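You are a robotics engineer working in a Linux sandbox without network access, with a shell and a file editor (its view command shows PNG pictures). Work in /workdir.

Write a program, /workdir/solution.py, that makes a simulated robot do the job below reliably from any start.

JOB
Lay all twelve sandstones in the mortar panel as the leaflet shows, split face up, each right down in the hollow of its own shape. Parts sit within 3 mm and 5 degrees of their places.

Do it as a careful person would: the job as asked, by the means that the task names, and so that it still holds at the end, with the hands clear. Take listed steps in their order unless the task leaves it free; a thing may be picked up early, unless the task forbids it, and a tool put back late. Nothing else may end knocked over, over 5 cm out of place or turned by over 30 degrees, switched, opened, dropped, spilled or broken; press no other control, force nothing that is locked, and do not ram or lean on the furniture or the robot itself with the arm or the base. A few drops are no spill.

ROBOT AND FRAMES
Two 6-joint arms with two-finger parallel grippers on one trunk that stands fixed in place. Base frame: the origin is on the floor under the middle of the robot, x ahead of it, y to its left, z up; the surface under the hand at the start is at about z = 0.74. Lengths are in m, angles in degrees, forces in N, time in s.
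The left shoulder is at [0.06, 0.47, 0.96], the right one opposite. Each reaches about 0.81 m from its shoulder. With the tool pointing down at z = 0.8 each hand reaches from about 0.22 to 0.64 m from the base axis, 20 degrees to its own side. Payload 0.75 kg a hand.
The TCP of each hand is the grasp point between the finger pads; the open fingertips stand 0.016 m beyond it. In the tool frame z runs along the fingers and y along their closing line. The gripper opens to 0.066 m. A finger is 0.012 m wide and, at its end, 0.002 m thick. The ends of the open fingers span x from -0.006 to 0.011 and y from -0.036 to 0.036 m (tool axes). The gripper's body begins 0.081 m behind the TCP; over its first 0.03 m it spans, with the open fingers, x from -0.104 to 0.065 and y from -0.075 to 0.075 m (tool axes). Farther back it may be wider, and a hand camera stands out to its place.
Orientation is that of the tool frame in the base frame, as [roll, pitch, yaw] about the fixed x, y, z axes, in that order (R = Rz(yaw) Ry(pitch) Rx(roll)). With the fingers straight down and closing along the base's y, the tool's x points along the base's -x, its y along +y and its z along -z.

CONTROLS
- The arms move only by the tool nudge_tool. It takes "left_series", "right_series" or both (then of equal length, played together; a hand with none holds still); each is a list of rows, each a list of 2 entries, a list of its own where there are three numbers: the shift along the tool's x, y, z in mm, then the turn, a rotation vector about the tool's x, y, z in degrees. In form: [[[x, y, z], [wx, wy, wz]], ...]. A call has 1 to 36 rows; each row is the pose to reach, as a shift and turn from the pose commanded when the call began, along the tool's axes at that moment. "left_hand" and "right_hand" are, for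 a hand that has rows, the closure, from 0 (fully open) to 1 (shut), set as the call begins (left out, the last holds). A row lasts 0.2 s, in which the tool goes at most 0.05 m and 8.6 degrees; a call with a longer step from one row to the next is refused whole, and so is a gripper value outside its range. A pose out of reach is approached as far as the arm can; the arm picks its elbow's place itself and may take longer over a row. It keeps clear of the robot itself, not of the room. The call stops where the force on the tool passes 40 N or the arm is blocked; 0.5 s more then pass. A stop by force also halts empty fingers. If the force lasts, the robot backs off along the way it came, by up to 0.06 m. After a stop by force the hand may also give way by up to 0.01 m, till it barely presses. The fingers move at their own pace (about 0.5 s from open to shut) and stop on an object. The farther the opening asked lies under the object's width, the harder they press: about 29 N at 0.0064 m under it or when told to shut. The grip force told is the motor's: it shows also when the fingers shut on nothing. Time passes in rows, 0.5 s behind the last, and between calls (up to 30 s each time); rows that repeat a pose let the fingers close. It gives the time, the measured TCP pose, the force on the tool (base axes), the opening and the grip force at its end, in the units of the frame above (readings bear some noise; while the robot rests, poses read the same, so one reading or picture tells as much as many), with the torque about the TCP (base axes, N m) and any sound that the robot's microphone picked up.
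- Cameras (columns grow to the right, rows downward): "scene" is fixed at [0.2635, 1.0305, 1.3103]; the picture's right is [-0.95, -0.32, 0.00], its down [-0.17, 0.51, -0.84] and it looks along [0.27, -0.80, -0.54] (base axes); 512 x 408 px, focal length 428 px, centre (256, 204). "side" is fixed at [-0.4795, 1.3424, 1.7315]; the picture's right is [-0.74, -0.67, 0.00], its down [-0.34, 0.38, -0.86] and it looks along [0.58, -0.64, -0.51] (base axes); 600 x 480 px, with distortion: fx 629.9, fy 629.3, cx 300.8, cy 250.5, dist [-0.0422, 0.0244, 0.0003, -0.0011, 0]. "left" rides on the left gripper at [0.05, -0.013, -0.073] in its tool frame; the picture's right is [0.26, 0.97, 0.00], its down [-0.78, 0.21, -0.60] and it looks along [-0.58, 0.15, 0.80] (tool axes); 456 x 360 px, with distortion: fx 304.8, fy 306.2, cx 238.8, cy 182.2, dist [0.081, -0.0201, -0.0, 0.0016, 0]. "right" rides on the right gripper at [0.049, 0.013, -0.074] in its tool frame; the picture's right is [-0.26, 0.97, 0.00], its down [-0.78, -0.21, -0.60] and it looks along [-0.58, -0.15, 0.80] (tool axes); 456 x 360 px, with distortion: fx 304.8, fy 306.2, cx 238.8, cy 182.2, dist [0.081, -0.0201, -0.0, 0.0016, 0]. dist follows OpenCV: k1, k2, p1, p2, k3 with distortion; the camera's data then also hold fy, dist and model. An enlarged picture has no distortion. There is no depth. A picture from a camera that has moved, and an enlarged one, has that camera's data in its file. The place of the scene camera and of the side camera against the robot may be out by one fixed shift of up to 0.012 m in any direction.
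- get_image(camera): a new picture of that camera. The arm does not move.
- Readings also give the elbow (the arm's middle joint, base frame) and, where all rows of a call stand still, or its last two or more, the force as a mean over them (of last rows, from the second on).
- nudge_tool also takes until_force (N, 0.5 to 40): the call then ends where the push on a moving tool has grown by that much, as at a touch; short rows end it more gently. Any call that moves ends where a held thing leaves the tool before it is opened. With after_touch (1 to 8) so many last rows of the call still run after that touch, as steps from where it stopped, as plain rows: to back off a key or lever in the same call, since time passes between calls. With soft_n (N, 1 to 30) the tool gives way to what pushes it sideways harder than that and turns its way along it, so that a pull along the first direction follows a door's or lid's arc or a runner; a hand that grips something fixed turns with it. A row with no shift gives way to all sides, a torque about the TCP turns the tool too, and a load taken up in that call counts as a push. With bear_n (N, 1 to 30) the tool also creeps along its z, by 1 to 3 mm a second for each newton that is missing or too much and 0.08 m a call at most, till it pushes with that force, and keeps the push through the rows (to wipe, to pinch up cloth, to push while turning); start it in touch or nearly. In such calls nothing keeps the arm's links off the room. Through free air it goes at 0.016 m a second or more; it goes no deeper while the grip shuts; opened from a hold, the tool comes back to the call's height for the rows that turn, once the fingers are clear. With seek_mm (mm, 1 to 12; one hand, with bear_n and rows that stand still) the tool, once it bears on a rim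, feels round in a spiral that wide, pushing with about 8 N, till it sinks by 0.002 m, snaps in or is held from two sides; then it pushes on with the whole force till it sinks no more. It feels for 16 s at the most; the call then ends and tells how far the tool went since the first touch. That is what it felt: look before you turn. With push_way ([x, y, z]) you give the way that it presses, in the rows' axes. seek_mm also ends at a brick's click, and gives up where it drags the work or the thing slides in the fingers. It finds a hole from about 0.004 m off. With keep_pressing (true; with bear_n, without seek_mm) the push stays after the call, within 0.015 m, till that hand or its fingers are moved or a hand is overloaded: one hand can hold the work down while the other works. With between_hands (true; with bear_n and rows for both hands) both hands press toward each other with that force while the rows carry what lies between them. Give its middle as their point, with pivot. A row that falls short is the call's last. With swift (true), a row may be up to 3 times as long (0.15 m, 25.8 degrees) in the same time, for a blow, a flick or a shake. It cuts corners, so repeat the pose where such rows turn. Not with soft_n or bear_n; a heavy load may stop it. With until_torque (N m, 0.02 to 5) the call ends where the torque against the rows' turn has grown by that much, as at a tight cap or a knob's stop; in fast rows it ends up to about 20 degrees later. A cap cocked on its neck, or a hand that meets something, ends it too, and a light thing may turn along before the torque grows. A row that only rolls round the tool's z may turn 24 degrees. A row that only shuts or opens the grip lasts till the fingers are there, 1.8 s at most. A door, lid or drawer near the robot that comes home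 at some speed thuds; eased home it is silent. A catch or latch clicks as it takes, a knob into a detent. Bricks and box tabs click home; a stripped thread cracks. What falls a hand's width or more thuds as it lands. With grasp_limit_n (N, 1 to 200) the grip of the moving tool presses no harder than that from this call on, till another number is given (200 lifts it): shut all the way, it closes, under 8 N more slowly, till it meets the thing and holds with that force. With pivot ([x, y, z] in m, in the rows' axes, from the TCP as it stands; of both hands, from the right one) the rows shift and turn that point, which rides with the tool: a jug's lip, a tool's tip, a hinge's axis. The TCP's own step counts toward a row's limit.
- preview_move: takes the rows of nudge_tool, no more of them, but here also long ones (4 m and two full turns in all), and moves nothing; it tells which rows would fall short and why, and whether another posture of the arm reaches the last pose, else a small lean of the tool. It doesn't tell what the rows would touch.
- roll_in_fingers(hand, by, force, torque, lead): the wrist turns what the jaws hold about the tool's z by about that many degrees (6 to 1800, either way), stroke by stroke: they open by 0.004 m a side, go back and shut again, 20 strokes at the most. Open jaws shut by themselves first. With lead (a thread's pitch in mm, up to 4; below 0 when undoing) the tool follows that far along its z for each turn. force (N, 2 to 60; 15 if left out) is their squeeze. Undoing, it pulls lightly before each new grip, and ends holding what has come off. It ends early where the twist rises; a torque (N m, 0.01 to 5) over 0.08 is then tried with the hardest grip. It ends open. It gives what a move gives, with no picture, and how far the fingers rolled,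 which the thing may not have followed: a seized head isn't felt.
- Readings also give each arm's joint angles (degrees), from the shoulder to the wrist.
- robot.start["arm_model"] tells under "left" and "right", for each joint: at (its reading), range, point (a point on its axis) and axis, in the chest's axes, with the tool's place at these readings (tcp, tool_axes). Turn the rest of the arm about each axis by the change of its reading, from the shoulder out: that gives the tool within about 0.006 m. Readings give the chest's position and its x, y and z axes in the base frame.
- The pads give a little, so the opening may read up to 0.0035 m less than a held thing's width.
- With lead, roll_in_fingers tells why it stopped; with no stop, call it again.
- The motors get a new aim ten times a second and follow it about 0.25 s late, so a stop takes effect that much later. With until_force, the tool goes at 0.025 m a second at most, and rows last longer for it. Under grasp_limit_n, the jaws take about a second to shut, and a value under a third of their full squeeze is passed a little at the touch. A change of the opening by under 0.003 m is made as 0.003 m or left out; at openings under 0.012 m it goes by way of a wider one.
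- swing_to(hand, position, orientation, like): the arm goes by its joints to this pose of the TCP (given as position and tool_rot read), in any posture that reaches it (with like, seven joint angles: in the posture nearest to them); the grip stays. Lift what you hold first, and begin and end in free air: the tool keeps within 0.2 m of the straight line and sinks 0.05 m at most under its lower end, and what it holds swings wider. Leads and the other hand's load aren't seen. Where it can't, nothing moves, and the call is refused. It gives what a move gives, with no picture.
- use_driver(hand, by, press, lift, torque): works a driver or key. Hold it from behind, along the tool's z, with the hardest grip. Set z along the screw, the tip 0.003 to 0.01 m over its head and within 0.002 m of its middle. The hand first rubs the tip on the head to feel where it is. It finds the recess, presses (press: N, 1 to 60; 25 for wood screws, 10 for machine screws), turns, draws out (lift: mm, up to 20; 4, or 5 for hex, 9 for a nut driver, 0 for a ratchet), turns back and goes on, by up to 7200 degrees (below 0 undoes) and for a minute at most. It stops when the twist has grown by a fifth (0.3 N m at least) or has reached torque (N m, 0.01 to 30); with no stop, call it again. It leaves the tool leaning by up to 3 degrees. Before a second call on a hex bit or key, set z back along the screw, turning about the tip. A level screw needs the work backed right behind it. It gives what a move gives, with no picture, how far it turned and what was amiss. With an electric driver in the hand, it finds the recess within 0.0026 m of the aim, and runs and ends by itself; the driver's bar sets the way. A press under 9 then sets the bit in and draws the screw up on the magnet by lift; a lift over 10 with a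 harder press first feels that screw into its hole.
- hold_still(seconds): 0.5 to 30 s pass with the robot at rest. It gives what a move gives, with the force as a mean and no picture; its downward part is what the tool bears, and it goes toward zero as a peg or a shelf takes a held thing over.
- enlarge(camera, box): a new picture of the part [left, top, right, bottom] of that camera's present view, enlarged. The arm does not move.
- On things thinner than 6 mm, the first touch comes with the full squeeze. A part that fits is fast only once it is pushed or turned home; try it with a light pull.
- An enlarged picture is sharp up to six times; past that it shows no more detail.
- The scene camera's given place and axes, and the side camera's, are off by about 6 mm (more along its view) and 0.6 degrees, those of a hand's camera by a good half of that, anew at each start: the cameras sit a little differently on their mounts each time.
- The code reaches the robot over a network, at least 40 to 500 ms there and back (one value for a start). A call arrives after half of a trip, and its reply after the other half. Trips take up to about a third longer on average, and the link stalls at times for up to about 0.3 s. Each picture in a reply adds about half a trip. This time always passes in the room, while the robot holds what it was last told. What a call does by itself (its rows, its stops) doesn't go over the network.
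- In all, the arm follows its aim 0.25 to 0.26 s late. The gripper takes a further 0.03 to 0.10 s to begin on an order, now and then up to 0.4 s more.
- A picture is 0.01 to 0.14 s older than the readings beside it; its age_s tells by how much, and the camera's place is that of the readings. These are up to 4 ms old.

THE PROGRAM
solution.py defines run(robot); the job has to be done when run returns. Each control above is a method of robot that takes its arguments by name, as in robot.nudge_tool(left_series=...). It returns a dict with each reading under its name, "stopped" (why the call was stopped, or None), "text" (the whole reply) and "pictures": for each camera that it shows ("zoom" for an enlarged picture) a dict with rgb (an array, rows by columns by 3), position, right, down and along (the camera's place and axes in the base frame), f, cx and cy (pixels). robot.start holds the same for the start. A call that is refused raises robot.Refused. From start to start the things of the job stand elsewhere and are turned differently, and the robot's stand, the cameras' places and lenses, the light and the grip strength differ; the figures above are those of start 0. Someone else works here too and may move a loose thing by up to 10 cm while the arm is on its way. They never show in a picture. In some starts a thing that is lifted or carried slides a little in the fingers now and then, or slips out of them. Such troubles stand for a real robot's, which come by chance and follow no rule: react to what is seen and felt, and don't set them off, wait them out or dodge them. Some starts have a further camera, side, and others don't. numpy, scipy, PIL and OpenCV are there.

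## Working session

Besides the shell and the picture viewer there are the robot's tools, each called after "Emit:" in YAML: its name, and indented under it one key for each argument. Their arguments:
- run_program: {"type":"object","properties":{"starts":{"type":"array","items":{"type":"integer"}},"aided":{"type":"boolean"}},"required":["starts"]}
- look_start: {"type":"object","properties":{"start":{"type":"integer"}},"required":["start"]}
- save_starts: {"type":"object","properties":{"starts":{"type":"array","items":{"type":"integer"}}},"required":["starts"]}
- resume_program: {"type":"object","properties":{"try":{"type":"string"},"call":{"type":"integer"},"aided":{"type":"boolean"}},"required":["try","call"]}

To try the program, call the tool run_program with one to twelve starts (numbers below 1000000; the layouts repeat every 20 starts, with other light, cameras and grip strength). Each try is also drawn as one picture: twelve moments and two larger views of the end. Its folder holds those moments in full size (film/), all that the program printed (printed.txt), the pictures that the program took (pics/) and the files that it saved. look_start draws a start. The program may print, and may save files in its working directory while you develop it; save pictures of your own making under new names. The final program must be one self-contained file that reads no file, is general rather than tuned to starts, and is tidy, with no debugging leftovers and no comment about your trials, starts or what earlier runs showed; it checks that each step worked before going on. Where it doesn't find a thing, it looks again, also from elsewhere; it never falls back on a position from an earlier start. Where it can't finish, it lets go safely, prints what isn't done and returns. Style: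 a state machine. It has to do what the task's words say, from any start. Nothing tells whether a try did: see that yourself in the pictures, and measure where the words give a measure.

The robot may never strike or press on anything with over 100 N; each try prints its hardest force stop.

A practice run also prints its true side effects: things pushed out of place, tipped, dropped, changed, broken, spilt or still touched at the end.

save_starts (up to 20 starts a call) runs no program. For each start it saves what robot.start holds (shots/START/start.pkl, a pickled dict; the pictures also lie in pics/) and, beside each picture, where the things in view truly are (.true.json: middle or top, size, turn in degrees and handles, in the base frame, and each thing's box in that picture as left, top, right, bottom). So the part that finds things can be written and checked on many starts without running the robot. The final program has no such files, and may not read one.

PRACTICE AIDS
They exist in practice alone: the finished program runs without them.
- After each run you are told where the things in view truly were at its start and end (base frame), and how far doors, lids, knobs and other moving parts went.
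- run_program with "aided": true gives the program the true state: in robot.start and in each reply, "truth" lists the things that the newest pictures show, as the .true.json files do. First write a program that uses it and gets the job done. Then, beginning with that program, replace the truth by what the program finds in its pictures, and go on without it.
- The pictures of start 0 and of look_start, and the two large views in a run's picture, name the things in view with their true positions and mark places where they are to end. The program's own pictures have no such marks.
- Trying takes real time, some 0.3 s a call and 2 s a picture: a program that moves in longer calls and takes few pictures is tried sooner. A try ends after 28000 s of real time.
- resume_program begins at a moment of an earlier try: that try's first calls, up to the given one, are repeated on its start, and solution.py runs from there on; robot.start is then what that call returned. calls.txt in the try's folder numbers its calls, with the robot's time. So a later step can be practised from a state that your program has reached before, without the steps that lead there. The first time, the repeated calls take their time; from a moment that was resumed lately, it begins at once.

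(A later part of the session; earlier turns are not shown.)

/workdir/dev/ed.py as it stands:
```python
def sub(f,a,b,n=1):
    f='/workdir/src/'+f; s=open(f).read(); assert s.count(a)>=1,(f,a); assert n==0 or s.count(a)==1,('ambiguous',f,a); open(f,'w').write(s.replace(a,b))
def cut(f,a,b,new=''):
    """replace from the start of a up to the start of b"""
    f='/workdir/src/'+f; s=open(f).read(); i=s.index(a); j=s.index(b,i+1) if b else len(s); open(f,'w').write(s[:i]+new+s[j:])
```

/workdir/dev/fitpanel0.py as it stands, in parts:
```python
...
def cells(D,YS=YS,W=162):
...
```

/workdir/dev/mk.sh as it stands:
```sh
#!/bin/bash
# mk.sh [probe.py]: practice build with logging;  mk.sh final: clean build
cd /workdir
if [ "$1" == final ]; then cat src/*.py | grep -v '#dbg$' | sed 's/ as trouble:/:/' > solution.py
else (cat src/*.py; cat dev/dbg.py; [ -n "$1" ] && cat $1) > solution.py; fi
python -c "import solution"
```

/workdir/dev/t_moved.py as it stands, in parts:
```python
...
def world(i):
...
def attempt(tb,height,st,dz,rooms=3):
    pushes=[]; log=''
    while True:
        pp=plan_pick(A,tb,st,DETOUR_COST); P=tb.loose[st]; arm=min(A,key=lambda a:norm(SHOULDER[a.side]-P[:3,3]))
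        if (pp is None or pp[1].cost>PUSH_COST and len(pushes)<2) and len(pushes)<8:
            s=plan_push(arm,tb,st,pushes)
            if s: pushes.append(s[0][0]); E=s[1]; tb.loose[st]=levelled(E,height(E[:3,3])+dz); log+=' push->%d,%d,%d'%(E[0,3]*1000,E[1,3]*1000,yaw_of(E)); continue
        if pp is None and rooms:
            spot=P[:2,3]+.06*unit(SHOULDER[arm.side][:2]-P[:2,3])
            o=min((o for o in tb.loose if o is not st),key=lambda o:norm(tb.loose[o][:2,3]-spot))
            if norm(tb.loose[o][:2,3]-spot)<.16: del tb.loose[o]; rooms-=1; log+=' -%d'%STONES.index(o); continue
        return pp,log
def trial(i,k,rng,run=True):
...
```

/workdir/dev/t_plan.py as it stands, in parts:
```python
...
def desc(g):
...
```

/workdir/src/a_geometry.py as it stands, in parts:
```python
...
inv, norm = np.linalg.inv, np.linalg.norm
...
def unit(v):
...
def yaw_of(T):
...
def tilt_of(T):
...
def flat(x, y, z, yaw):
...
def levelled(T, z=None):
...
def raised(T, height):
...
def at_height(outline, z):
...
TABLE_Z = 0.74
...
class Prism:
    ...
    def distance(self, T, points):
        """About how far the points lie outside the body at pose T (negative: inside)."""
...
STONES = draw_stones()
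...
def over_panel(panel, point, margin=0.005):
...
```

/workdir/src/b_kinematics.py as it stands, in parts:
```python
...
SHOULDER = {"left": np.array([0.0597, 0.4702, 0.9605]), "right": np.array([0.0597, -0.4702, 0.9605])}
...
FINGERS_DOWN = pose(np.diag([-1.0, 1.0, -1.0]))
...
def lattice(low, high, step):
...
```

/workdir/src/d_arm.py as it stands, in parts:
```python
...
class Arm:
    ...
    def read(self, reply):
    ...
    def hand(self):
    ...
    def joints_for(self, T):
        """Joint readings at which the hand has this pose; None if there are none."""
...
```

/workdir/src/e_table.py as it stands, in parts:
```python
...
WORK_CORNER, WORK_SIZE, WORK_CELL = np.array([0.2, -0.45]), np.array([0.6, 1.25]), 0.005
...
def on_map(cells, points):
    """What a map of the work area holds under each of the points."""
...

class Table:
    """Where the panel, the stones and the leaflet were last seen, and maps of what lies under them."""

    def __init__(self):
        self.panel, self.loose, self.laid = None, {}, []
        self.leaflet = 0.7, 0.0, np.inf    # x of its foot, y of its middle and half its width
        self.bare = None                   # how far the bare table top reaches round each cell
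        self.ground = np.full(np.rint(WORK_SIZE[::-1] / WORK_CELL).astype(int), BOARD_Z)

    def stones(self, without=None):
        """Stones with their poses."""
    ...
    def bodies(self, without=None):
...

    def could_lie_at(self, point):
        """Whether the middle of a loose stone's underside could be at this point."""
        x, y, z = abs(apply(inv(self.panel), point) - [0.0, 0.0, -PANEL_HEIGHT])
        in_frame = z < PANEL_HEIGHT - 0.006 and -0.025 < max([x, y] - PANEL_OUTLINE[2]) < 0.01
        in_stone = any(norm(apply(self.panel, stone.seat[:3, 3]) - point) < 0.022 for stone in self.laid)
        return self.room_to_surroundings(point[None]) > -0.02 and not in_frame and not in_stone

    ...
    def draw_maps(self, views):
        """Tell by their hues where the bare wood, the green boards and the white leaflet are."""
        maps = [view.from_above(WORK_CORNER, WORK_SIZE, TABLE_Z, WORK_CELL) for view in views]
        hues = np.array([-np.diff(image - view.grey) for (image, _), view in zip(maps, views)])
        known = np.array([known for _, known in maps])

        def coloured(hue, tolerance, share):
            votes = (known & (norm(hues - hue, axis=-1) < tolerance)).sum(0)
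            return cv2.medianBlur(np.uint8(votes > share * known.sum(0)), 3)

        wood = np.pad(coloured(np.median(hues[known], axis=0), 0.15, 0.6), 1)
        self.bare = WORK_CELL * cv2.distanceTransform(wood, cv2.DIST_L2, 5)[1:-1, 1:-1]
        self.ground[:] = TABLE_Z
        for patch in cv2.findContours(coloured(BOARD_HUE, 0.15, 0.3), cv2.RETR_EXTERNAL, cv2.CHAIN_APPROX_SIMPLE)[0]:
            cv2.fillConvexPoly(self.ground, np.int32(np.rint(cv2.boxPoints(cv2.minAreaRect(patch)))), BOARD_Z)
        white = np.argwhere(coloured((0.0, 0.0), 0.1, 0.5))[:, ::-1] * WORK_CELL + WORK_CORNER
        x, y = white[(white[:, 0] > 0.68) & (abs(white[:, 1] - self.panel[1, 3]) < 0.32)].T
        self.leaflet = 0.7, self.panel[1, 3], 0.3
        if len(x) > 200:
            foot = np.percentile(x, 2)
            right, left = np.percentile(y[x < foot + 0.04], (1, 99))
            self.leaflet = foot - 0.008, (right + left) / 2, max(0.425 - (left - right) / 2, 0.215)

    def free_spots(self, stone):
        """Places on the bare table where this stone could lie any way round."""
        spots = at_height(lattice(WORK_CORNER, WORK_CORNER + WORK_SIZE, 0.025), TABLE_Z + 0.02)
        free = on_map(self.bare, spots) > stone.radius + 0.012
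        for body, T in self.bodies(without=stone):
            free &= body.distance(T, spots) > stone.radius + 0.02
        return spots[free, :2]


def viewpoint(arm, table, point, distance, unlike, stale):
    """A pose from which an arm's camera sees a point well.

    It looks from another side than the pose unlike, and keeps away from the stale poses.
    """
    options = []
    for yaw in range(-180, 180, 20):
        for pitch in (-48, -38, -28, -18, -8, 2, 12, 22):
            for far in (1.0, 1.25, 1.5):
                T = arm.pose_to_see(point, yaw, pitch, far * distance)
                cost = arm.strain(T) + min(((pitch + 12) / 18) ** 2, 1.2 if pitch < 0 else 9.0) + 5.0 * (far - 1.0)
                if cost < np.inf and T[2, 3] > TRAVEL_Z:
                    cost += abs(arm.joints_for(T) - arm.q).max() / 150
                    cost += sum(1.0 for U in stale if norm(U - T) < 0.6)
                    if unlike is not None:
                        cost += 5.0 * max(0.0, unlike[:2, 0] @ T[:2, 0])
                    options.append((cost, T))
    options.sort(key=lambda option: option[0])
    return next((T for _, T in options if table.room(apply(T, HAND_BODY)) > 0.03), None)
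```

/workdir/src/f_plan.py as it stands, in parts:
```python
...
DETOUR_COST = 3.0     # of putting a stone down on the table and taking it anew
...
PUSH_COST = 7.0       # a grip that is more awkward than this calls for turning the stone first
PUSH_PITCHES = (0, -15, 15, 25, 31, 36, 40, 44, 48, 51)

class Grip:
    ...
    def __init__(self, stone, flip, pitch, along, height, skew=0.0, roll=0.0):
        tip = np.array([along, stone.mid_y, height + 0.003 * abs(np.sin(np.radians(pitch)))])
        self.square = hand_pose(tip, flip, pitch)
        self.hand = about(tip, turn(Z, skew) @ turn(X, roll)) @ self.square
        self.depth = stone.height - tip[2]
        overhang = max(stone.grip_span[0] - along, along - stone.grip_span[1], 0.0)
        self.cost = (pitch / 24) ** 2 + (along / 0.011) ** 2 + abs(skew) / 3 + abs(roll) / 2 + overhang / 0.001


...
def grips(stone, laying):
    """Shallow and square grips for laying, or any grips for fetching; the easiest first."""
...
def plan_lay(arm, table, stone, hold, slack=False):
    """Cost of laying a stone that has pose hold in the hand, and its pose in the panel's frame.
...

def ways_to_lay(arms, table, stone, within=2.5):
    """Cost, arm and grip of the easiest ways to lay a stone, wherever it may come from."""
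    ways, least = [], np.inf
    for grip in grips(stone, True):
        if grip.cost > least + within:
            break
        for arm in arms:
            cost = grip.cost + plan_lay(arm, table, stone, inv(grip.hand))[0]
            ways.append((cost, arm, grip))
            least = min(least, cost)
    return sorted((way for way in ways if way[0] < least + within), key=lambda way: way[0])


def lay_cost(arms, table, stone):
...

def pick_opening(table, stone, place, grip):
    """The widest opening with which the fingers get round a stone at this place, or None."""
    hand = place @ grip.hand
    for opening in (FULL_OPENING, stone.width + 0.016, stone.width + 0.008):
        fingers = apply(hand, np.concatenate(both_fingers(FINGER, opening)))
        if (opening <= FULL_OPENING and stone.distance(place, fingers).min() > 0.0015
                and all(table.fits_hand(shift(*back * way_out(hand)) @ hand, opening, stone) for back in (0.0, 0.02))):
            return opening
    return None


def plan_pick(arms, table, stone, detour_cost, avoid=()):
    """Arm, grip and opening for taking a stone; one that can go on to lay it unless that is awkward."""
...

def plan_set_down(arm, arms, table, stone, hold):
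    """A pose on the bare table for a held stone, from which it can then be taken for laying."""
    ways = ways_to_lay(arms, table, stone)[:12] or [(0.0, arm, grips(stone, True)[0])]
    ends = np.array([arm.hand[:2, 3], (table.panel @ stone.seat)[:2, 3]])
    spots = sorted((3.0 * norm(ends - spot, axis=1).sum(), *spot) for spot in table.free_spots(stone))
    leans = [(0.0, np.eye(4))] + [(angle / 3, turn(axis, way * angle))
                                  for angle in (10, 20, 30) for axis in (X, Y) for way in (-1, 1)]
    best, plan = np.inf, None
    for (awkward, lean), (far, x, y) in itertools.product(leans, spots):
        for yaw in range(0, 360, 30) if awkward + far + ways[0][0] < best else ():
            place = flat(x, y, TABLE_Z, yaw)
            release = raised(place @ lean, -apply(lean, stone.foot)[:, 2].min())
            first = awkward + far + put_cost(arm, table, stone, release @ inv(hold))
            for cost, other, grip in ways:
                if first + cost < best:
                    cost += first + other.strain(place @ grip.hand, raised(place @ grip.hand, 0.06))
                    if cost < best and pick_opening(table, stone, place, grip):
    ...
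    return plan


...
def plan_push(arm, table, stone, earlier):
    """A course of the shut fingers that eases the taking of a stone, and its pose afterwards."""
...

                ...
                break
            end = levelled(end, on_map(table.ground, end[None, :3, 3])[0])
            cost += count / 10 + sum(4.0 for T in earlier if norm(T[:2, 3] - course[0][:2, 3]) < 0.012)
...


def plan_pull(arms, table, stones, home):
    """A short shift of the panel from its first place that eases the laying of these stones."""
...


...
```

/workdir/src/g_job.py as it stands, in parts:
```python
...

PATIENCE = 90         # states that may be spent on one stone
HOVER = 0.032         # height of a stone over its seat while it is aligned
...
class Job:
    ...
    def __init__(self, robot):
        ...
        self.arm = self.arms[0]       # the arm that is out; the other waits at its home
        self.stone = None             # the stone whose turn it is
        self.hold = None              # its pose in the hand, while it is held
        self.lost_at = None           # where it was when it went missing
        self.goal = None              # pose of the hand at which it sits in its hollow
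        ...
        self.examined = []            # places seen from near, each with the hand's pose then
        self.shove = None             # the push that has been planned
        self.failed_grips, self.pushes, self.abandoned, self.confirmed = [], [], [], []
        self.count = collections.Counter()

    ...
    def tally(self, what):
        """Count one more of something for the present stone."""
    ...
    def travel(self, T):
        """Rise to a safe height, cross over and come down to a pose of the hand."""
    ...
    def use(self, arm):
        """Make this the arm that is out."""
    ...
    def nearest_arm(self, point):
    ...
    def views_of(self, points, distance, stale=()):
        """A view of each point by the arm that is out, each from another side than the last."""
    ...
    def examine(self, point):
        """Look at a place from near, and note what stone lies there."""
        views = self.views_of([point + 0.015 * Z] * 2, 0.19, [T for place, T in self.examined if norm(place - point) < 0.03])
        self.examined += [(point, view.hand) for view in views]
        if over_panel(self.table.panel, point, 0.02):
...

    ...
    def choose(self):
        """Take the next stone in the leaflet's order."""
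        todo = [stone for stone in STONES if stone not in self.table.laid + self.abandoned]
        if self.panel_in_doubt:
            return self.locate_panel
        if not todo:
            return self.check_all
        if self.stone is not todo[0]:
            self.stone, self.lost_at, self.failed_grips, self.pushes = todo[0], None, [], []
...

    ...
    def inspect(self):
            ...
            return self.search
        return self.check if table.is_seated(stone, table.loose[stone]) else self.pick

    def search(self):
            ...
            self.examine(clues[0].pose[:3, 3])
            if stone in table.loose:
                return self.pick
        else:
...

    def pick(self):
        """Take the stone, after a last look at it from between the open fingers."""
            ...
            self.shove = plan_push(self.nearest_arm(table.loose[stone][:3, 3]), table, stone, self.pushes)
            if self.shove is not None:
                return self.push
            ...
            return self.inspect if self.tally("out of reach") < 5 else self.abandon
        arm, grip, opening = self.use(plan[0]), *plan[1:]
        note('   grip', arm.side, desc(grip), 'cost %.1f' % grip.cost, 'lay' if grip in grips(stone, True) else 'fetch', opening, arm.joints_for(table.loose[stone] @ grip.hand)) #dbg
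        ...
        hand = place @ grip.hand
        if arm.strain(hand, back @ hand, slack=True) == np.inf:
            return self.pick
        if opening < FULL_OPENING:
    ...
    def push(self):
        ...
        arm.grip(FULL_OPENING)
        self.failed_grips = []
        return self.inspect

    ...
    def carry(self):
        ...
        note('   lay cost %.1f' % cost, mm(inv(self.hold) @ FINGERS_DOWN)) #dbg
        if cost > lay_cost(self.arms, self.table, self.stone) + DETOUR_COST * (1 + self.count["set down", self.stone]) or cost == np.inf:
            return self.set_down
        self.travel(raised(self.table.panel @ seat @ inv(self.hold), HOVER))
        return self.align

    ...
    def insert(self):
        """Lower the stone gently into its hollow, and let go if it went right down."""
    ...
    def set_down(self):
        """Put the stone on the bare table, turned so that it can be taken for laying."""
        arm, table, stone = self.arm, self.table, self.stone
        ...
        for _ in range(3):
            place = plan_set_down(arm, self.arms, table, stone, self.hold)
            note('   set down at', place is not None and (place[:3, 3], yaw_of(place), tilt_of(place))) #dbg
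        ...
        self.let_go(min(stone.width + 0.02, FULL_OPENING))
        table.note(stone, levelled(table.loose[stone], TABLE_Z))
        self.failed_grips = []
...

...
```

```bash
cd /workdir/dev; export OMP_NUM_THREADS=1; python - <<'E'
from ed import *
f='g_job.py'
sub(f,"        self.shove = None             # the push that has been planned\n","        self.shove = None             # the push that has been planned\n        self.in_the_way = []          # a stone to be put aside before the work goes on\n")
cut(f,'        """Take the next stone in the leaflet','        if self.stone is not todo[0]','''        """Take the next stone in the leaflet's order."""
        todo = [stone for stone in self.in_the_way + STONES if stone not in self.table.laid + self.abandoned]
        if self.panel_in_doubt:
            return self.locate_panel
        if not todo:
            return self.second_round if self.abandoned and not self.count["rounds"] else self.check_all
''')
cut(f,'    def pick(self):','        arm, grip, opening = self.use(','''    def plan(self):
        """Choose a grip; if there is no good one, turn the stone or clear its surroundings first."""
        table, stone = self.table, self.stone
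        point = table.loose[stone][:3, 3]
        detour_cost = DETOUR_COST * (1 + self.count["set down", stone])
        self.taking = plan_pick(self.arms, table, stone, detour_cost, self.failed_grips)
        cost = np.inf if self.taking is None else self.taking[1].cost
        if cost > (PUSH_COST if len(self.pushes) < 2 else CLEAR_COST) and not over_panel(table.panel, point):
            self.shove = plan_push(self.nearest_arm(point), table, stone, self.pushes)
            if self.shove is not None and (len(self.pushes) < 5 or cost == np.inf):
                return self.push
        if cost > CLEAR_COST and not self.in_the_way and self.tally("clearings") < 4:
            self.in_the_way = neighbours(self.nearest_arm(point), table, stone)[:1]
            if self.in_the_way:
                return self.choose
        if self.taking is None:
            return self.inspect if self.tally("out of reach") < 5 else self.abandon
        return self.pick

    def pick(self):
        """Take the stone, after a last look at it from between the open fingers."""
        table, stone = self.table, self.stone
''')
sub(f,"arm, grip, opening = self.use(plan[0]), *plan[1:]","arm, grip, opening = self.use(self.taking[0]), *self.taking[1:]")
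sub(f,"table.loose[stone]) else self.pick","table.loose[stone]) else self.plan")
sub(f,"            if stone in table.loose:\n                return self.pick","            if stone in table.loose:\n                return self.plan")
sub(f,"slack=True) == np.inf:\n            return self.pick","slack=True) == np.inf:\n            return self.plan")
sub(f,"        self.shove = None             # the push that has been planned\n","        self.taking = None            # the arm, grip and opening that have been planned\n        self.shove = None             # the push that has been planned\n")
cut(f,"        if cost > lay_cost(self.arms, self.table, self.stone) + DETOUR","        self.travel(raised(self.table.panel @ seat","""        limit = lay_cost(self.arms, self.table, self.stone) + DETOUR_COST * (1 + self.count["set down", self.stone])
        if self.stone in self.in_the_way or not cost < limit:
            return self.set_down
""")
sub(f,"        self.failed_grips = []\n        return self.choose","        self.failed_grips, self.in_the_way = [], []\n        return self.choose")
sub(f,"        self.stone = None\n        return self.choose\n",'''        self.stone, self.in_the_way = None, []
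        return self.choose

    def second_round(self):
        """Try again those stones that were left, now that the others are out of the way."""
        self.abandoned, self.count = [], collections.Counter(rounds=1)
        return self.survey
''')
sub(f,"PATIENCE = 90 ","PATIENCE = 120")
sub(f,"""        views = self.views_of([point + 0.015 * Z] * 2, 0.19, [T for place, T in self.examined if norm(place - point) < 0.03])
""","""        stale = [T for place, T in self.examined if norm(place - point) < 0.03]
        views = self.views_of([point + 0.015 * Z] * 2, 0.19, stale)
""")
f='f_plan.py'
sub(f,"PUSH_PITCHES =","CLEAR_COST = 12.0     # and one more awkward than this for putting its neighbours aside\nPUSH_PITCHES =")
sub(f,"def plan_pull(",'''def neighbours(arm, table, stone):
    """The loose stones that lie where the hand needs room to take this one, the nearest first."""
    point = table.loose[stone][:2, 3]
    under_hand = point + 0.06 * unit(SHOULDER[arm.side][:2] - point)
    distances = {other: norm(T[:2, 3] - under_hand) for other, T in table.loose.items() if other is not stone}
    return sorted((other for other in distances if distances[other] < 0.15), key=distances.get)


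def plan_pull(''')
f='e_table.py'
sub(f,'''could lie any way round."""''','''could lie any way round, clear of the next to be laid."""''')
sub(f,"        for body, T in self.bodies(without=stone):\n            free &= body.distance(T, spots) > stone.radius + 0.02","        first = next(other for other in STONES if other not in self.laid)\n        for body, T in self.bodies(without=stone):\n            free &= body.distance(T, spots) > stone.radius + (0.13 if body is first else 0.02)")
E
cat sum.py; cat only.py; cat smoke.py; cat brief.sh
```

```text
import sys,glob,re
# sum.py NNN: one short report per run
ab=dict(inspect='i',pick='P',carry='',align='a',insert='N',check='c',choose='',set_down='S',search='?',locate_panel='L',pull_panel='PULL',recover='REC',abandon='ABANDON',survey='V',check_all='ALL',finish='.',start='',find_panel='F',calibrate='C')
for d in sorted(glob.glob('/workdir/runs/%s_*'%sys.argv[1]),key=lambda d:int(re.findall(r'\d+',d)[-1])):
    o='';last=None;t=0
    for l in open(d+'/notes.txt'):
        if l.startswith('--'):
            p=l.split(); k=p[2] if p[2].isdigit() else None; a=ab.get(p[1],'<'+p[1]+'>'); t=p[-1]
            if a and k!=last: o+=' %s:'%(k or ''); last=k
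            o+=a
        elif l.startswith('!! stopped'): o+='!'
        elif l.startswith('!! sound'): o+='♪'
    try: pr=open(d+'/printed.txt').read().strip()[-200:]
    except Exception: pr='(running)'
    print(d.split('/')[-1],t,o.replace('iPSPaNc','S').replace('iPaNc','ok'),'|',pr.replace('All twelve stones are laid.','DONE'))

def run(robot):
    job = Job(start_logging(robot)); y = robot.start
    job.finish_ = job.finish
    choose = job.choose
    def only():
        if not job.abandoned and not job.table.laid:
            far = lambda s: min(norm((SHOULDER[k] - job.table.loose[s][:3, 3])[:2]) for k in SHOULDER) if s in job.table.loose else 1
            job.abandoned = [s for k, s in enumerate(STONES) if k not in (0, 10) or far(s) < .66]
        return choose()
    only.__name__ = 'choose'; job.choose = only; job.check_all = job.finish
    job.run()
import runpy,pickle,os
os.makedirs('/tmp/smoke',exist_ok=True); os.chdir('/tmp/smoke')
if os.path.exists('snaps.pkl'): os.remove('snaps.pkl')
G=runpy.run_path('/workdir/solution.py')
class Stop(Exception): pass
class R:
    start=pickle.load(open('/workdir/shots/0/start.pkl','rb')); Refused=KeyError
    def __getattr__(s,n): raise Stop(n)
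try: G['run'](R())
except Stop as e: print('reached',e)
if os.path.exists('snaps.pkl'):
    n,st,t,b=pickle.load(open('snaps.pkl','rb')); j=G['restore'](None,b); print(st,len(b),j.arm in j.arms)
#!/bin/bash
# one line per state
grep -v '^     v' /workdir/runs/$1/notes.txt | grep -v "   panel 0\|   down\|   shut\|   over\|   put\|set down at" | cut -c1-120 | sed 's/  */ /g' | awk '/^--/{printf "\n%s |",$0; next}{printf "%s;",$0}' | cut -c1-${2:-260}
```

```bash
cd /workdir/dev; export OMP_NUM_THREADS=1; python - <<'E'
from ed import *
f='g_job.py'
sub(f,"cost > (PUSH_COST if len(self.pushes) < 2 else CLEAR_COST) and","cost > PUSH_COST + 2.0 * len(self.pushes) and")
sub(f,"if self.shove is not None and (len(self.pushes) < 5 or cost == np.inf):","if self.shove is not None:")
E
sed -i "s/carry='',/carry='',plan='',/" sum.py; sed -i 's/    job.finish_ = job.finish/    job.count["rounds"] = 1/' only.py
python - <<'E'
s=open('t_moved.py').read()
a=s.index("        if (pp is None or pp[1].cost>PUSH_COST"); b=s.index("        return pp,log")
s=s[:a]+'''        cost=np.inf if pp is None else pp[1].cost
        if cost>PUSH_COST+2*len(pushes) and len(pushes)<8:
            s=plan_push(arm,tb,st,pushes)
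            if s: pushes.append(s[0][0]); E=s[1]; tb.loose[st]=levelled(E,height(E[:3,3])+dz); log+=' push->%d,%d,%d'%(E[0,3]*1000,E[1,3]*1000,yaw_of(E)); continue
        if cost>CLEAR_COST and rooms:
            o=neighbours(arm,tb,st)[:1]
            if o:
                o=o[0]; rooms-=1; p2=plan_pick(A,tb,o,DETOUR_COST); log+=' -%d'%STONES.index(o); pushes=[]
                if p2 is None: log+='(NOPICK)'; del tb.loose[o]; continue
                p2[0].q=p2[0].joints_for(raised(tb.loose[o]@p2[1].hand,.03)); del tb.loose[o]
                d=plan_set_down(p2[0],A,tb,o,inv(p2[1].square))
                if d is None: log+='(NOSPOT)'
                else: tb.loose[o]=levelled(d,TABLE_Z); log+='(%d,%d)'%tuple(d[:2,3]*1000)
                continue
'''+s[b:]
open('t_moved.py','w').write(s)
E
time (python t_moved.py 1 40 "[0]" > /tmp/m1.txt & python t_moved.py 2 40 "[0]" > /tmp/m2.txt; wait); cat /tmp/m1.txt /tmp/m2.txt | sort -k7 -n | awk '$7>709' | cut -c1-190;  cat /tmp/m1.txt /tmp/m2.txt | grep -c FAIL; cat /tmp/m1.txt /tmp/m2.txt | grep -c NOSPOT
```

```text
15 0 656,-84,752 yaw -88 r 710  push->644,-82,-121 => r p40 a6 3 t0
18 0 618,-31,752 yaw -107 r 710  => r p44 a12 5 t0
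0 0 632,-47,752 yaw 166 r 711  push->660,-49,-146 => r p44 a6 4 t0
2 0 665,-96,752 yaw 59 r 711  => r p44 a-6 4 t0
15 0 675,-112,752 yaw -88 r 712  -10(296,-49) -5(272,75) => r p44 a6 s-16 r12 15 t10
13 0 668,-90,752 yaw -83 r 717  -5(368,49) -10(272,-75) -4(296,100) => r p44 a6 s-24 r12 18 NOSPOT
10 0 637,-39,752 yaw -29 r 720  push->588,-15,4 => r p44 a-12 5 t0
5 0 618,-15,752 yaw -83 r 720  -5(320,-49) -3(320,49) -10(NOSPOT) => l p51 a-6 s24 r0 13 t0
15 0 670,-85,752 yaw -88 r 721  -5(296,-49) -10(296,49) => r p44 a6 s-24 r12 18 t10
2 0 647,-52,752 yaw 59 r 721  => r p40 a-12 4 t0
10 0 651,-55,752 yaw -29 r 722  push->601,-31,4 => r p40 a-6 3 t0
3 0 709,-152,740 yaw -24 r 723  push->733,-157,1 => r p48 a-24 9 t0
16 0 638,-34,752 yaw -86 r 724  -5(296,-49) -10(320,49) -3(320,-149) => r p44 a6 s-24 r12 18 t10
2 0 649,-48,752 yaw 59 r 724  => r p40 a-18 5 t0
5 0 629,-19,752 yaw -83 r 726  -5(320,-49) -10(NOSPOT) -3(320,49) => l p51 a-18 s24 r0 15 t0
4 0 719,-159,740 yaw 2 r 729  => r p48 a-12 5 t0
5 0 634,-20,752 yaw -83 r 729  -5(320,-49) -10(NOSPOT) -3(320,49) => l p51 a-24 s24 r0 17 t0
8 0 719,-160,740 yaw 6 r 729  => r p44 a0 s8 r0 6 t0
1 0 680,-84,752 yaw 98 r 730  push->681,-59,74 -5(296,-49) => r p51 a-12 s-24 r0 14 t0
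18 0 660,54,752 yaw -107 r 730  push->657,30,-81 -5(320,0) => l p51 a-12 s24 r0 14 t0
2 0 649,-36,752 yaw 59 r 731  => r p44 a-6 s-8 r0 6 t0
1 0 681,-80,752 yaw 98 r 733  push->682,-55,74 -5(296,-49) => r p51 a-12 s-24 r0 14 t0
6 0 744,-204,740 yaw -176 r 734  -10(320,-49) => r p48 a6 4 t0
15 0 712,-131,740 yaw -88 r 735  -10(296,-49) -5(272,75) => FAIL
5 0 641,-20,752 yaw -83 r 735  -5(320,-49) -10(NOSPOT) -3(320,49) => r p48 a19 s-24 r12 21 t10
14 0 727,-149,740 yaw -89 r 741  -5(320,-49) -10(320,49) => FAIL
16 0 666,-43,752 yaw -86 r 741  -5(296,-49) -10(320,49) => FAIL
18 0 654,25,752 yaw -107 r 742  push->654,-10,-68 -5(320,0) -10(272,125) => l p48 a-24 s24 r0 17 t0
14 0 734,-157,740 yaw -89 r 743  -5(320,-49) -10(320,49) => FAIL
1 0 719,-125,740 yaw 98 r 744  -5(296,-49) -10(320,49) -4(320,150) => FAIL
14 0 727,-133,740 yaw -89 r 748  -5(320,-49) -10(320,49) => FAIL
9 0 712,-101,740 yaw 40 r 749  -10(320,75) => r p48 a-12 5 t0
7 0 744,-155,740 yaw -130 r 753  -10(320,-49) => r p51 a12 s-16 r0 11 t0
11 0 715,-95,740 yaw 28 r 755  => r p51 a-18 s-8 r0 10 t0
6 0 718,-98,740 yaw -176 r 756  -5(320,-49) -10(320,75) => r p51 a18 s16 r0 13 t10
17 0 724,-106,740 yaw -125 r 757  -4(320,-49) => r p51 a18 s-16 r6 16 t0
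4 0 730,-119,740 yaw 2 r 757  => r p51 a-24 s8 r0 12 t0
9 0 712,-71,740 yaw 40 r 764  -10(320,75) => r p51 a-24 9 t0
17 0 724,-91,740 yaw -125 r 765  => r p51 a24 s-24 r0 22 t0
3 0 739,-111,740 yaw -24 r 768  -10(296,-125) => FAIL
6 0 752,-134,740 yaw -176 r 770  -10(320,-49) => FAIL
3 0 733,-93,740 yaw -24 r 771  -10(296,-125) => FAIL
9 0 703,-46,740 yaw 40 r 771  -10(320,75) -5(272,-49) => r p51 a-29 s-8 r0 19 t10
9
5
real	1m25.713s
user	2m31.446s
sys	0m0.367s
```

```bash
cd /workdir/dev; export OMP_NUM_THREADS=1; python - <<'E'
from ed import *
f='f_plan.py'
cut(f,'def plan_set_down','    spots = sorted(','''def plan_set_down(arm, arms, table, stone, hold, aside=False):
    """A pose on the bare table for a held stone, from which it can then be taken for laying.

    A stone that is only put aside goes near the arm's home, where it is in nobody's way.
    """
    ways = [] if aside else ways_to_lay(arms, table, stone)[:12]
    ways = ways or [(0.0, arm, grip) for grip in grips(stone, True)[:2]]
    ends = np.array([arm.home[:2, 3]] if aside else [arm.hand[:2, 3], (table.panel @ stone.seat)[:2, 3]])
''')
sub('g_job.py','plan_set_down(arm, self.arms, table, stone, self.hold)','plan_set_down(arm, self.arms, table, stone, self.hold, stone in self.in_the_way)')
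E
sed -i 's/d=plan_set_down(p2\[0\],A,tb,o,inv(p2\[1\].square))/d=plan_set_down(p2[0],A,tb,o,inv(p2[1].square),True)/' t_moved.py
cat > t_spots.py <<'E'
from t_moved import *
for i in map(int,sys.argv[1:]):
    tb,height=world(i); o=[]
    for k,st in enumerate(STONES):
        pp,log=attempt(tb,height,st,0.); P=tb.loose.pop(st)
        if pp is None: o.append('%d:FAIL'%k)
        elif pp[1] not in grips(st,True):
            pp[0].q=pp[0].joints_for(raised(P@pp[1].hand,.03)); d=plan_set_down(pp[0],A,tb,st,inv(pp[1].square))
            n=len(tb.free_spots(st))
            o.append('%d:%s'%(k,'NOSPOT' if d is None else '%d,%d%s'%(*d[:2,3]*1000,' t%d'%tilt_of(d) if tilt_of(d)>1 else ''))+(log if k else ''))
        tb.laid.append(st)
    print(i,' '.join(o),flush=True)
E
(python t_spots.py 0 1 2 3 4 5 6 7 8 9 > /tmp/s1.txt & python t_spots.py 10 11 12 13 14 15 16 17 18 19 > /tmp/s2.txt; wait); cat /tmp/s1.txt /tmp/s2.txt
(python t_moved.py 1 40 "[0]" > /tmp/m1.txt & python t_moved.py 2 40 "[0]" > /tmp/m2.txt; wait); cat /tmp/m1.txt /tmp/m2.txt | sort -k7 -n | grep " -[0-9]*(" | cut -c1-190;  cat /tmp/m1.txt /tmp/m2.txt | grep -c FAIL; cat /tmp/m1.txt /tmp/m2.txt | grep -c NOSPOT
```

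```text
0 0:344,25 3:320,-49 4:344,25 5:368,49 7:368,49 8:320,25 10:368,49
1 0:320,0 3:320,-125 4:320,-49 5:296,-49 8:296,-49 10:320,-49
2 0:320,-49 3:344,-125 4:320,-49 5:320,-49 8:296,-49 10:320,-49
3 0:272,-24 3:296,-49 5:272,-49 10:272,-24 11:368,325
4 0:320,-149 3:320,-49 4:320,-125 5:296,-75 8:296,-99 10:320,-49 11:368,300
5 0:320,-99 4:344,-75 5:320,-49 8:320,-49 10:344,25
6 0:320,-24 4:320,-49 5:320,-49 7:320,125 8:296,-49 10:320,-49
7 0:320,-49 3:320,-149 4:344,-24 5:320,-49 7:320,125 8:320,-49 10:320,-49
8 0:296,-125 1:248,100 t10 4:296,-200 5:296,-149 8:296,-149 10:NOSPOT push->671,-240,54
9 0:320,-24 4:320,-49 5:320,0 8:296,-49 10:320,0
10 0:344,25 3:320,-75 4:344,25 5:320,-49 7:344,25 8:320,-24 10:320,-49 11:344,25
11 0:320,0 4:320,-49 5:320,25 8:320,25 10:344,25 11:368,25
12 0:320,-99 4:296,-99 5:272,-99 t10 8:272,-99 t10 10:272,-75
13 0:344,25 3:320,-75 4:320,-49 5:368,49 8:320,-49 10:416,49 11:368,75
14 0:320,-49 4:320,-49 5:320,-49 8:296,-49 10:320,-49 11:320,125
15 0:320,25 4:320,-49 5:296,-49 7:320,125 8:296,-49 10:296,-49
16 0:320,-49 3:320,-125 4:320,-49 5:296,-49 8:296,-49 10:320,-49 11:320,125
17 0:320,-24 4:320,-49 5:320,0 8:296,-49 10:320,-49
18 0:320,150 4:320,-49 5:320,0 8:296,25 10:320,-49 push->639,-172,-120 11:344,150
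19 0:272,-24 3:320,-75 4:272,-49 5:272,-75 10:320,-99 11:344,650
15 0 675,-112,752 yaw -88 r 712  -10(272,-275) -5(296,-149) => r p44 a6 s-16 r12 15 t0
13 0 668,-90,752 yaw -83 r 717  -5(296,-275) -10(296,-99) -4(320,0) => r p44 a6 s-24 r12 18 t0
5 0 618,-15,752 yaw -83 r 720  -5(320,-300) -3(320,625) -10(272,-200) => l p51 a-6 s24 r0 13 t0
15 0 670,-85,752 yaw -88 r 721  -5(296,-149) -10(272,-275) => r p44 a6 s-24 r12 18 t0
16 0 638,-34,752 yaw -86 r 724  -5(272,-250) -10(320,-149) -3(296,-49) => r p44 a6 s-24 r12 18 t0
5 0 629,-19,752 yaw -83 r 726  -5(320,-300) -10(272,-200) -3(320,625) => l p51 a-18 s24 r0 15 t0
5 0 634,-20,752 yaw -83 r 729  -5(320,-300) -10(272,-200) -3(320,625) => l p51 a-24 s24 r0 17 t0
1 0 680,-84,752 yaw 98 r 730  push->681,-59,74 -5(320,-300) => r p51 a-12 s-24 r0 14 t0
18 0 660,54,752 yaw -107 r 730  push->657,30,-81 -5(272,-250) => l p51 a-12 s24 r0 14 t0
1 0 681,-80,752 yaw 98 r 733  push->682,-55,74 -5(320,-300) => r p51 a-12 s-24 r0 14 t0
6 0 744,-204,740 yaw -176 r 734  -10(296,-275) => r p48 a6 4 t0
15 0 712,-131,740 yaw -88 r 735  -10(272,-275) -5(296,-149) => FAIL
5 0 641,-20,752 yaw -83 r 735  -5(320,-300) -10(272,-200) -3(320,625) => r p48 a19 s-24 r12 21 t0
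14 0 727,-149,740 yaw -89 r 741  -5(272,-200) -10(320,-99) => FAIL
16 0 666,-43,752 yaw -86 r 741  -5(272,-250) -10(320,-149) => FAIL
18 0 654,25,752 yaw -107 r 742  push->654,-10,-68 -5(272,-250) -10(296,-149) => l p48 a-24 s24 r0 17 t0
14 0 734,-157,740 yaw -89 r 743  -5(272,-200) -10(320,-99) => FAIL
1 0 719,-125,740 yaw 98 r 744  -5(320,-300) -10(272,-200) -4(632,-350) => FAIL
14 0 727,-133,740 yaw -89 r 748  -5(272,-200) -10(320,-99) => FAIL
9 0 712,-101,740 yaw 40 r 749  -10(320,-300) => r p48 a-12 5 t0
7 0 744,-155,740 yaw -130 r 753  -10(296,-250) => r p51 a12 s-16 r0 11 t0
6 0 718,-98,740 yaw -176 r 756  -5(272,-250) -10(320,-149) => r p51 a18 s16 r0 13 t0
17 0 724,-106,740 yaw -125 r 757  -4(296,-250) => r p51 a18 s-16 r6 16 t0
9 0 712,-71,740 yaw 40 r 764  -10(320,-300) => r p51 a-24 9 t0
3 0 739,-111,740 yaw -24 r 768  -10(584,-375) => FAIL
6 0 752,-134,740 yaw -176 r 770  -10(296,-275) => FAIL
3 0 733,-93,740 yaw -24 r 771  -10(584,-375) => FAIL
9 0 703,-46,740 yaw 40 r 771  -10(320,-300) -5(296,-175) => r p51 a-29 s-8 r0 19 t0
9
0
```

```bash
cd /workdir/dev; export OMP_NUM_THREADS=1; python - <<'E'
from ed import *
f='e_table.py'
cut(f,'    def free_spots','def viewpoint','''    def free_spots(self, stone):
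        """Places where this stone could lie any way round, well clear of the next to be laid.

        The boards count only if it is known where all the other stones are.
        """
        spots = at_height(lattice(WORK_CORNER, WORK_CORNER + WORK_SIZE, 0.025), TABLE_Z + 0.02)
        free = on_map(self.bare, spots) > stone.radius + 0.012
        if len(self.stones(without=stone)) == len(STONES) - 1:
            free |= on_map(reach_round(self.ground > TABLE_Z), spots) > stone.radius + 0.012
        first = next(other for other in STONES if other not in self.laid)
        for body, T in self.bodies(without=stone):
            free &= body.distance(T, spots) > stone.radius + (0.13 if body is first else 0.02)
        return np.c_[spots[free, :2], on_map(self.ground, spots[free])]


''')
sub(f,'''

class Table:''','''

def reach_round(area):
    """How far an area of the map reaches round each of its cells."""
    return WORK_CELL * cv2.distanceTransform(np.pad(np.uint8(area), 1), cv2.DIST_L2, 5)[1:-1, 1:-1]


class Table:''')
cut(f,"        wood = np.pad(","        self.ground[:]","        self.bare = reach_round(coloured(np.median(hues[known], axis=0), 0.15, 0.6))\n")
f='f_plan.py'
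sub(f,"A pose on the bare table for a held stone,","A free place for a held stone,")
sub(f,"spots = sorted((3.0 * norm(ends - spot, axis=1).sum(), *spot) for spot in table.free_spots(stone))","spots = sorted((3.0 * norm(ends - spot[:2], axis=1).sum() + 1.5 * (spot[2] > TABLE_Z), *spot)\n                   for spot in table.free_spots(stone))")
sub(f,"(far, x, y) in","(far, *spot) in")
sub(f,"place = flat(x, y, TABLE_Z, yaw)","place = flat(*spot, yaw)")
f='g_job.py'
sub(f,"levelled(table.loose[stone], TABLE_Z))","table.lying(table.loose[stone]))")
sub(f,"Put the stone on the bare table,","Put the stone on a free place,")
sub('f_plan.py',"end = levelled(end, on_map(table.ground, end[None, :3, 3])[0])","end = table.lying(end)")
sub('e_table.py',"    def could_lie_at(",'''    def lying(self, T):
        """The pose of a stone that has come to lie flat at this place."""
        return levelled(T, on_map(self.ground, T[None, :3, 3])[0])

    def could_lie_at(''')
E
time (python t_spots.py 0 1 2 3 4 5 6 7 8 9 > /tmp/s1.txt & python t_spots.py 10 11 12 13 14 15 16 17 18 19 > /tmp/s2.txt; wait); cat /tmp/s1.txt /tmp/s2.txt; ./mk.sh; python smoke.py
```

```text
0 0:344,25 3:320,-49 4:344,25 5:368,49 7:368,49 8:320,25 10:368,49
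1 0:320,0 3:320,-125 4:320,-49 5:296,-49 8:296,-49 10:320,-49
2 0:320,-49 3:344,-125 4:320,-49 5:320,-49 8:296,-49 10:320,-49
3 0:272,-24 3:296,-49 5:272,-49 10:272,-24 11:368,325
4 0:320,-149 3:320,-49 4:320,-125 5:296,-75 8:296,-99 10:320,-49 11:368,300
5 0:320,-99 4:344,-75 5:320,-49 8:320,-49 10:344,25
6 0:320,-24 4:320,-49 5:320,-49 7:320,125 8:296,-49 10:320,-49
7 0:320,-49 3:320,-149 4:344,-24 5:320,-49 7:320,125 8:320,-49 10:320,-49
8 0:296,-125 1:248,100 t10 4:296,-200 5:296,-149 8:296,-149 10:NOSPOT push->671,-240,54
9 0:320,-24 4:320,-49 5:320,0 8:296,-49 10:320,0
10 0:344,25 3:320,-75 4:344,25 5:320,-49 7:344,25 8:320,-24 10:320,-49 11:344,25
11 0:320,0 4:320,-49 5:320,25 8:320,25 10:344,25 11:368,25
12 0:320,-99 4:296,-99 5:272,-99 t10 8:272,-99 t10 10:272,-75
13 0:344,25 3:320,-75 4:320,-49 5:368,49 8:320,-49 10:416,49 11:368,75
14 0:320,-49 4:320,-49 5:320,-49 8:296,-49 10:320,-49 11:320,125
15 0:320,25 4:320,-49 5:296,-49 7:320,125 8:296,-49 10:296,-49
16 0:320,-49 3:320,-125 4:320,-49 5:296,-49 8:296,-49 10:320,-49 11:320,125
17 0:320,-24 4:320,-49 5:320,0 8:296,-49 10:320,-49
18 0:320,150 4:320,-49 5:320,0 8:296,25 10:320,-49 push->639,-172,-120 11:344,150
19 0:272,-24 3:320,-75 4:272,-49 5:272,-75 10:320,-99 11:344,650
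reached swing_to
start 1764 True
real	0m37.086s
user	1m10.196s
sys	0m0.579s
```

```bash
cd /workdir/dev; export OMP_NUM_THREADS=1; cat > /tmp/t.py <<'E'
import sys; sys.path.insert(0,'/workdir/dev')
from t_moved import *
tb,height=world(8); st=STONES[10]
for j in range(10): del tb.loose[STONES[j]]; tb.laid.append(STONES[j])
pp,log=attempt(tb,height,st,0.); print(log,desc(pp[1]),pp[1].cost)
P=tb.loose.pop(st); pp[0].q=pp[0].joints_for(raised(P@pp[1].hand,.03))
S=tb.free_spots(st); print(len(S),(S[:,2]>.745).sum(),st.radius)
print([(round(c,1),a.side,desc(g),round(yaw_of(g.hand@FINGERS_DOWN))) for c,a,g in ways_to_lay(A,tb,st)[:12]])
for aside in (False,True):
    t=time.time(); d=plan_set_down(pp[0],A,tb,st,inv(pp[1].square),aside); print(d is not None and (d[:3,3],yaw_of(d),tilt_of(d)),time.time()-t)
print(np.int32(S[S[:,1]<.2,:2]*1000).tolist())
E
python /tmp/t.py; python sum.py 011 | grep start8
```

```text
 push->671,-240,54 p-24 a0 1.0
146 68 0.05001139747618831
[(np.float64(0.0), 'left', 'p0 a0', 0), (np.float64(0.0), 'left', 'p0 a0', 180), (np.float64(0.1), 'left', 'p-8 a0', 0), (np.float64(0.1), 'left', 'p8 a0', 0), (np.float64(0.1), 'left', 'p-8 a0', 180), (np.float64(0.1), 'left', 'p8 a0', 180), (np.float64(0.3), 'left', 'p0 a-6', 0), (np.float64(0.3), 'left', 'p0 a6', 0), (np.float64(0.3), 'left', 'p0 a-6', 180), (np.float64(0.3), 'left', 'p0 a6', 180), (np.float64(0.4), 'left', 'p-8 a-6', 0), (np.float64(0.4), 'left', 'p-8 a6', 0)]
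False 5.978502988815308
(array([ 0.32, -0.3 ,  0.74]), np.float64(180.0), np.float64(0.0)) 0.015140295028686523
[[272, -300], [296, -300], [320, -300], [272, -275], [296, -275], [320, -275], [464, -275], [488, -275], [512, -275], [536, -275], [560, -275], [584, -275], [608, -275], [272, -250], [296, -250], [320, -250], [464, -250], [488, -250], [512, -250], [536, -250], [560, -250], [584, -250], [608, -250], [272, -225], [296, -225], [320, -225], [464, -225], [488, -225], [512, -225], [536, -225], [560, -225], [584, -225], [608, -225], [272, -200], [296, -200], [464, -200], [488, -200], [512, -200], [536, -200], [560, -200], [584, -200], [608, -200], [272, -175], [296, -175], [464, -175], [488, -175], [512, -175], [536, -175], [560, -175], [584, -175], [608, -175], [272, -149], [296, -149], [464, -149], [488, -149], [512, -149], [536, -149], [560, -149], [584, -149], [608, -149], [296, -125]]
011_start8 t=1765 FCV 0:PULLLPULLPULLiPSPaNaNaNaNaNaNSPaNaNaNaNaNaNSPaNaNaNaNc 1:ok 2:ok 3:ok 4:S 5:Sok 6:ok 7:ok 8:S 9:ok 10:?PSPSPaNc 11:okALL :. | DONE
```

```bash
cd /workdir/dev; export OMP_NUM_THREADS=1; python - <<'E'
from ed import *
f='f_plan.py'
cut(f,"    ways = [] if aside else","    ends = np.array(","""    ways = [] if aside else [way for other in arms for way in ways_to_lay([other], table, stone)[:10]]
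    ways = sorted(ways, key=lambda way: way[0]) + [(30.0, arm, grip) for grip in grips(stone, True)[:2]]
""")
E
python /tmp/t.py | head -5 | cut -c1-200; time (python t_spots.py 0 1 2 3 4 5 6 7 8 9 > /tmp/s1n.txt & python t_spots.py 10 11 12 13 14 15 16 17 18 19 > /tmp/s2n.txt; wait); diff /tmp/s1.txt /tmp/s1n.txt; diff /tmp/s2.txt /tmp/s2n.txt; python t_plan.py 8; cat >> /tmp/t.py <<'E'
print([lay_cost([a],tb,st) for a in A])
E
python /tmp/t.py | tail -1;  ./mk.sh; python smoke.py
```

```text
 push->671,-240,54 p-24 a0 1.0
146 68 0.05001139747618831
[(np.float64(0.0), 'left', 'p0 a0', 0), (np.float64(0.0), 'left', 'p0 a0', 180), (np.float64(0.1), 'left', 'p-8 a0', 0), (np.float64(0.1), 'left', 'p8 a0', 0), (np.float64(0.1), 'left', 'p-8 a0', 180)
(array([ 0.3 , -0.12,  0.74]), np.float64(180.0), np.float64(0.0)) 5.656327724456787
(array([ 0.32, -0.3 ,  0.74]), np.float64(180.0), np.float64(0.0)) 0.01677536964416504
9c9
< 8 0:296,-125 1:248,100 t10 4:296,-200 5:296,-149 8:296,-149 10:NOSPOT push->671,-240,54
---
> 8 0:296,-125 1:392,225 4:296,-200 5:296,-149 8:296,-149 10:296,-125 push->671,-240,54
8 16s lay [inf, 3.3, 0.4, 0.0, 8.6, 1.0, 0.0, 0.0, 1.2, 0.1, 0.0, 0.0] 
      0:rf 1:lf 2:lD 3:rD 4:rf[p0 a0 o46] 5:rf 6:lD 7:lD 8:rf 9:lD 10:rf[p51 a-6 s-8 r0] 11:lD
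[np.float64(0.0), inf]
reached swing_to
start 1764 True
real	0m43.510s
user	1m24.477s
sys	0m0.490s
```

```bash
cd /workdir/dev; export OMP_NUM_THREADS=1; python - <<'E'
from ed import *
f='f_plan.py'
cut(f,"def ways_to_lay","def pick_opening",'''def ways_to_lay(arm, table, stone, within):
    """Cost and grip of the easiest ways for an arm to lay a stone, one for each posture of the hand."""
    ways, least = {}, np.inf
    for grip in itertools.takewhile(lambda grip: grip.cost < least + within, grips(stone, True)):
        known = ways.get(grip.posture, (np.inf,))[0]
        cost = grip.cost + plan_lay(arm, table, stone, inv(grip.hand))[0] if grip.cost < known else np.inf
        if cost < known:
            ways[grip.posture], least = (cost, grip), min(least, cost)
    return list(ways.values())


def lay_cost(arms, table, stone):
    return min((cost for arm in arms for cost, _ in ways_to_lay(arm, table, stone, 0.0)), default=np.inf)


''')
cut(f,"    ways = [] if aside else","    ends = np.array(","""    ways = [(cost, other, grip) for other in arms if not aside for cost, grip in ways_to_lay(other, table, stone, 3.0)]
    ways = sorted(ways, key=lambda way: way[0]) + [(30.0, arm, grip) for grip in grips(stone, True)[:2]]
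""")
sub(f,"        self.depth = stone.height - tip[2]\n","        self.posture, self.depth = (flip, pitch), stone.height - tip[2]\n")
E
sed -i 's/^print(\[(round(c,1).*$//' /tmp/t.py; python /tmp/t.py | head -5 | cut -c1-200; time (python t_spots.py 0 1 2 3 4 5 6 7 8 9 > /tmp/s1n.txt & python t_spots.py 10 11 12 13 14 15 16 17 18 19 > /tmp/s2n.txt; wait); cat /tmp/s?n.txt;  python t_plan.py 8 6 2
```

```text
 push->671,-240,54 p-24 a0 1.0
146 68 0.05001139747618831
(array([ 0.3 , -0.12,  0.74]), np.float64(-90.00000000000001), np.float64(0.0)) 0.19513535499572754
(array([ 0.32, -0.3 ,  0.74]), np.float64(180.0), np.float64(0.0)) 0.017377376556396484
[[272, -300], [296, -300], [320, -300], [272, -275], [296, -275], [320, -275], [464, -275], [488, -275], [512, -275], [536, -275], [560, -275], [584, -275], [608, -275], [272, -250], [296, -250], [320
0 0:344,25 3:320,-49 4:344,25 5:368,49 7:368,49 8:320,25 10:368,49
1 0:320,0 3:320,-125 4:320,-49 5:296,-49 8:296,-49 10:320,-49
2 0:320,-49 3:344,-125 4:320,-49 5:320,-49 8:296,-49 10:320,-49
3 0:272,-24 3:296,-49 5:272,-49 10:272,-24 11:368,325
4 0:320,-149 3:320,-49 4:320,-125 5:296,-75 8:296,-99 10:320,-49 11:368,300
5 0:320,-99 4:344,-75 5:320,-49 8:320,-49 10:344,25
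6 0:320,-24 4:320,-49 5:320,-49 7:320,125 8:296,-49 10:320,-49
7 0:320,-49 3:320,-149 4:344,-24 5:320,-49 7:320,125 8:320,-49 10:320,-49
8 0:296,-125 1:392,225 4:296,-200 5:296,-149 8:296,-149 10:296,-125 push->671,-240,54
9 0:320,-24 4:320,-49 5:320,0 8:296,-49 10:320,0
10 0:344,25 3:320,-75 4:344,25 5:320,-49 7:344,25 8:320,-24 10:320,-49 11:344,25
11 0:320,0 4:320,-49 5:320,25 8:320,25 10:344,25 11:368,25
12 0:320,-99 4:296,-99 5:296,-125 8:296,-125 10:272,-75
13 0:344,25 3:320,-75 4:320,-49 5:368,49 8:320,-49 10:416,49 11:368,75
14 0:320,-49 4:320,-49 5:320,-49 8:296,-49 10:320,-49 11:320,125
15 0:320,25 4:320,-49 5:296,-49 7:320,125 8:296,-49 10:296,-49
16 0:320,-49 3:320,-125 4:320,-49 5:296,-49 8:296,-49 10:320,-49 11:320,125
17 0:320,-24 4:320,-49 5:320,0 8:296,-49 10:320,-49
18 0:320,150 4:320,-49 5:320,0 8:296,25 10:320,-49 push->639,-172,-120 11:344,150
19 0:272,-24 3:320,-75 4:272,-49 5:272,-75 10:320,-99 11:344,650
8 18s lay [inf, 3.3, 0.4, 0.0, 8.6, 1.0, 0.0, 0.0, 1.2, 0.1, 0.0, 0.0] 
      0:rf 1:lf 2:lD 3:rD 4:rf[p0 a0 o46] 5:rf 6:lD 7:lD 8:rf 9:lD 10:rf[p51 a-6 s-8 r0] 11:lD
6 2s lay [0.0, 0.0, 1.0, 8.3, 0.0, 0.0, 0.1, 1.0, 0.0, 0.0, 0.0, 0.1] 
      0:rf[p48 a6] 1:lD 2:lD 3:rD[p44 a6] 4:rf 5:rf 6:lD 7:lf 8:rf 9:lD 10:rf[p-8 a0 s0 r-6] 11:lD
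2 2s lay [0.0, 0.0, 0.1, 2.3, 0.0, 0.0, 0.0, 0.1, 0.0, 0.0, 0.0, 0.0] 
      0:rf 1:lD 2:lD 3:rf 4:rf 5:rf 6:lD 7:lD 8:rf 9:lD 10:rf 11:lD
real	0m47.692s
user	1m29.919s
sys	0m0.664s
```

```bash
cd /workdir/dev; ./mk.sh; python smoke.py
```

```text
reached swing_to
start 1764 True
```

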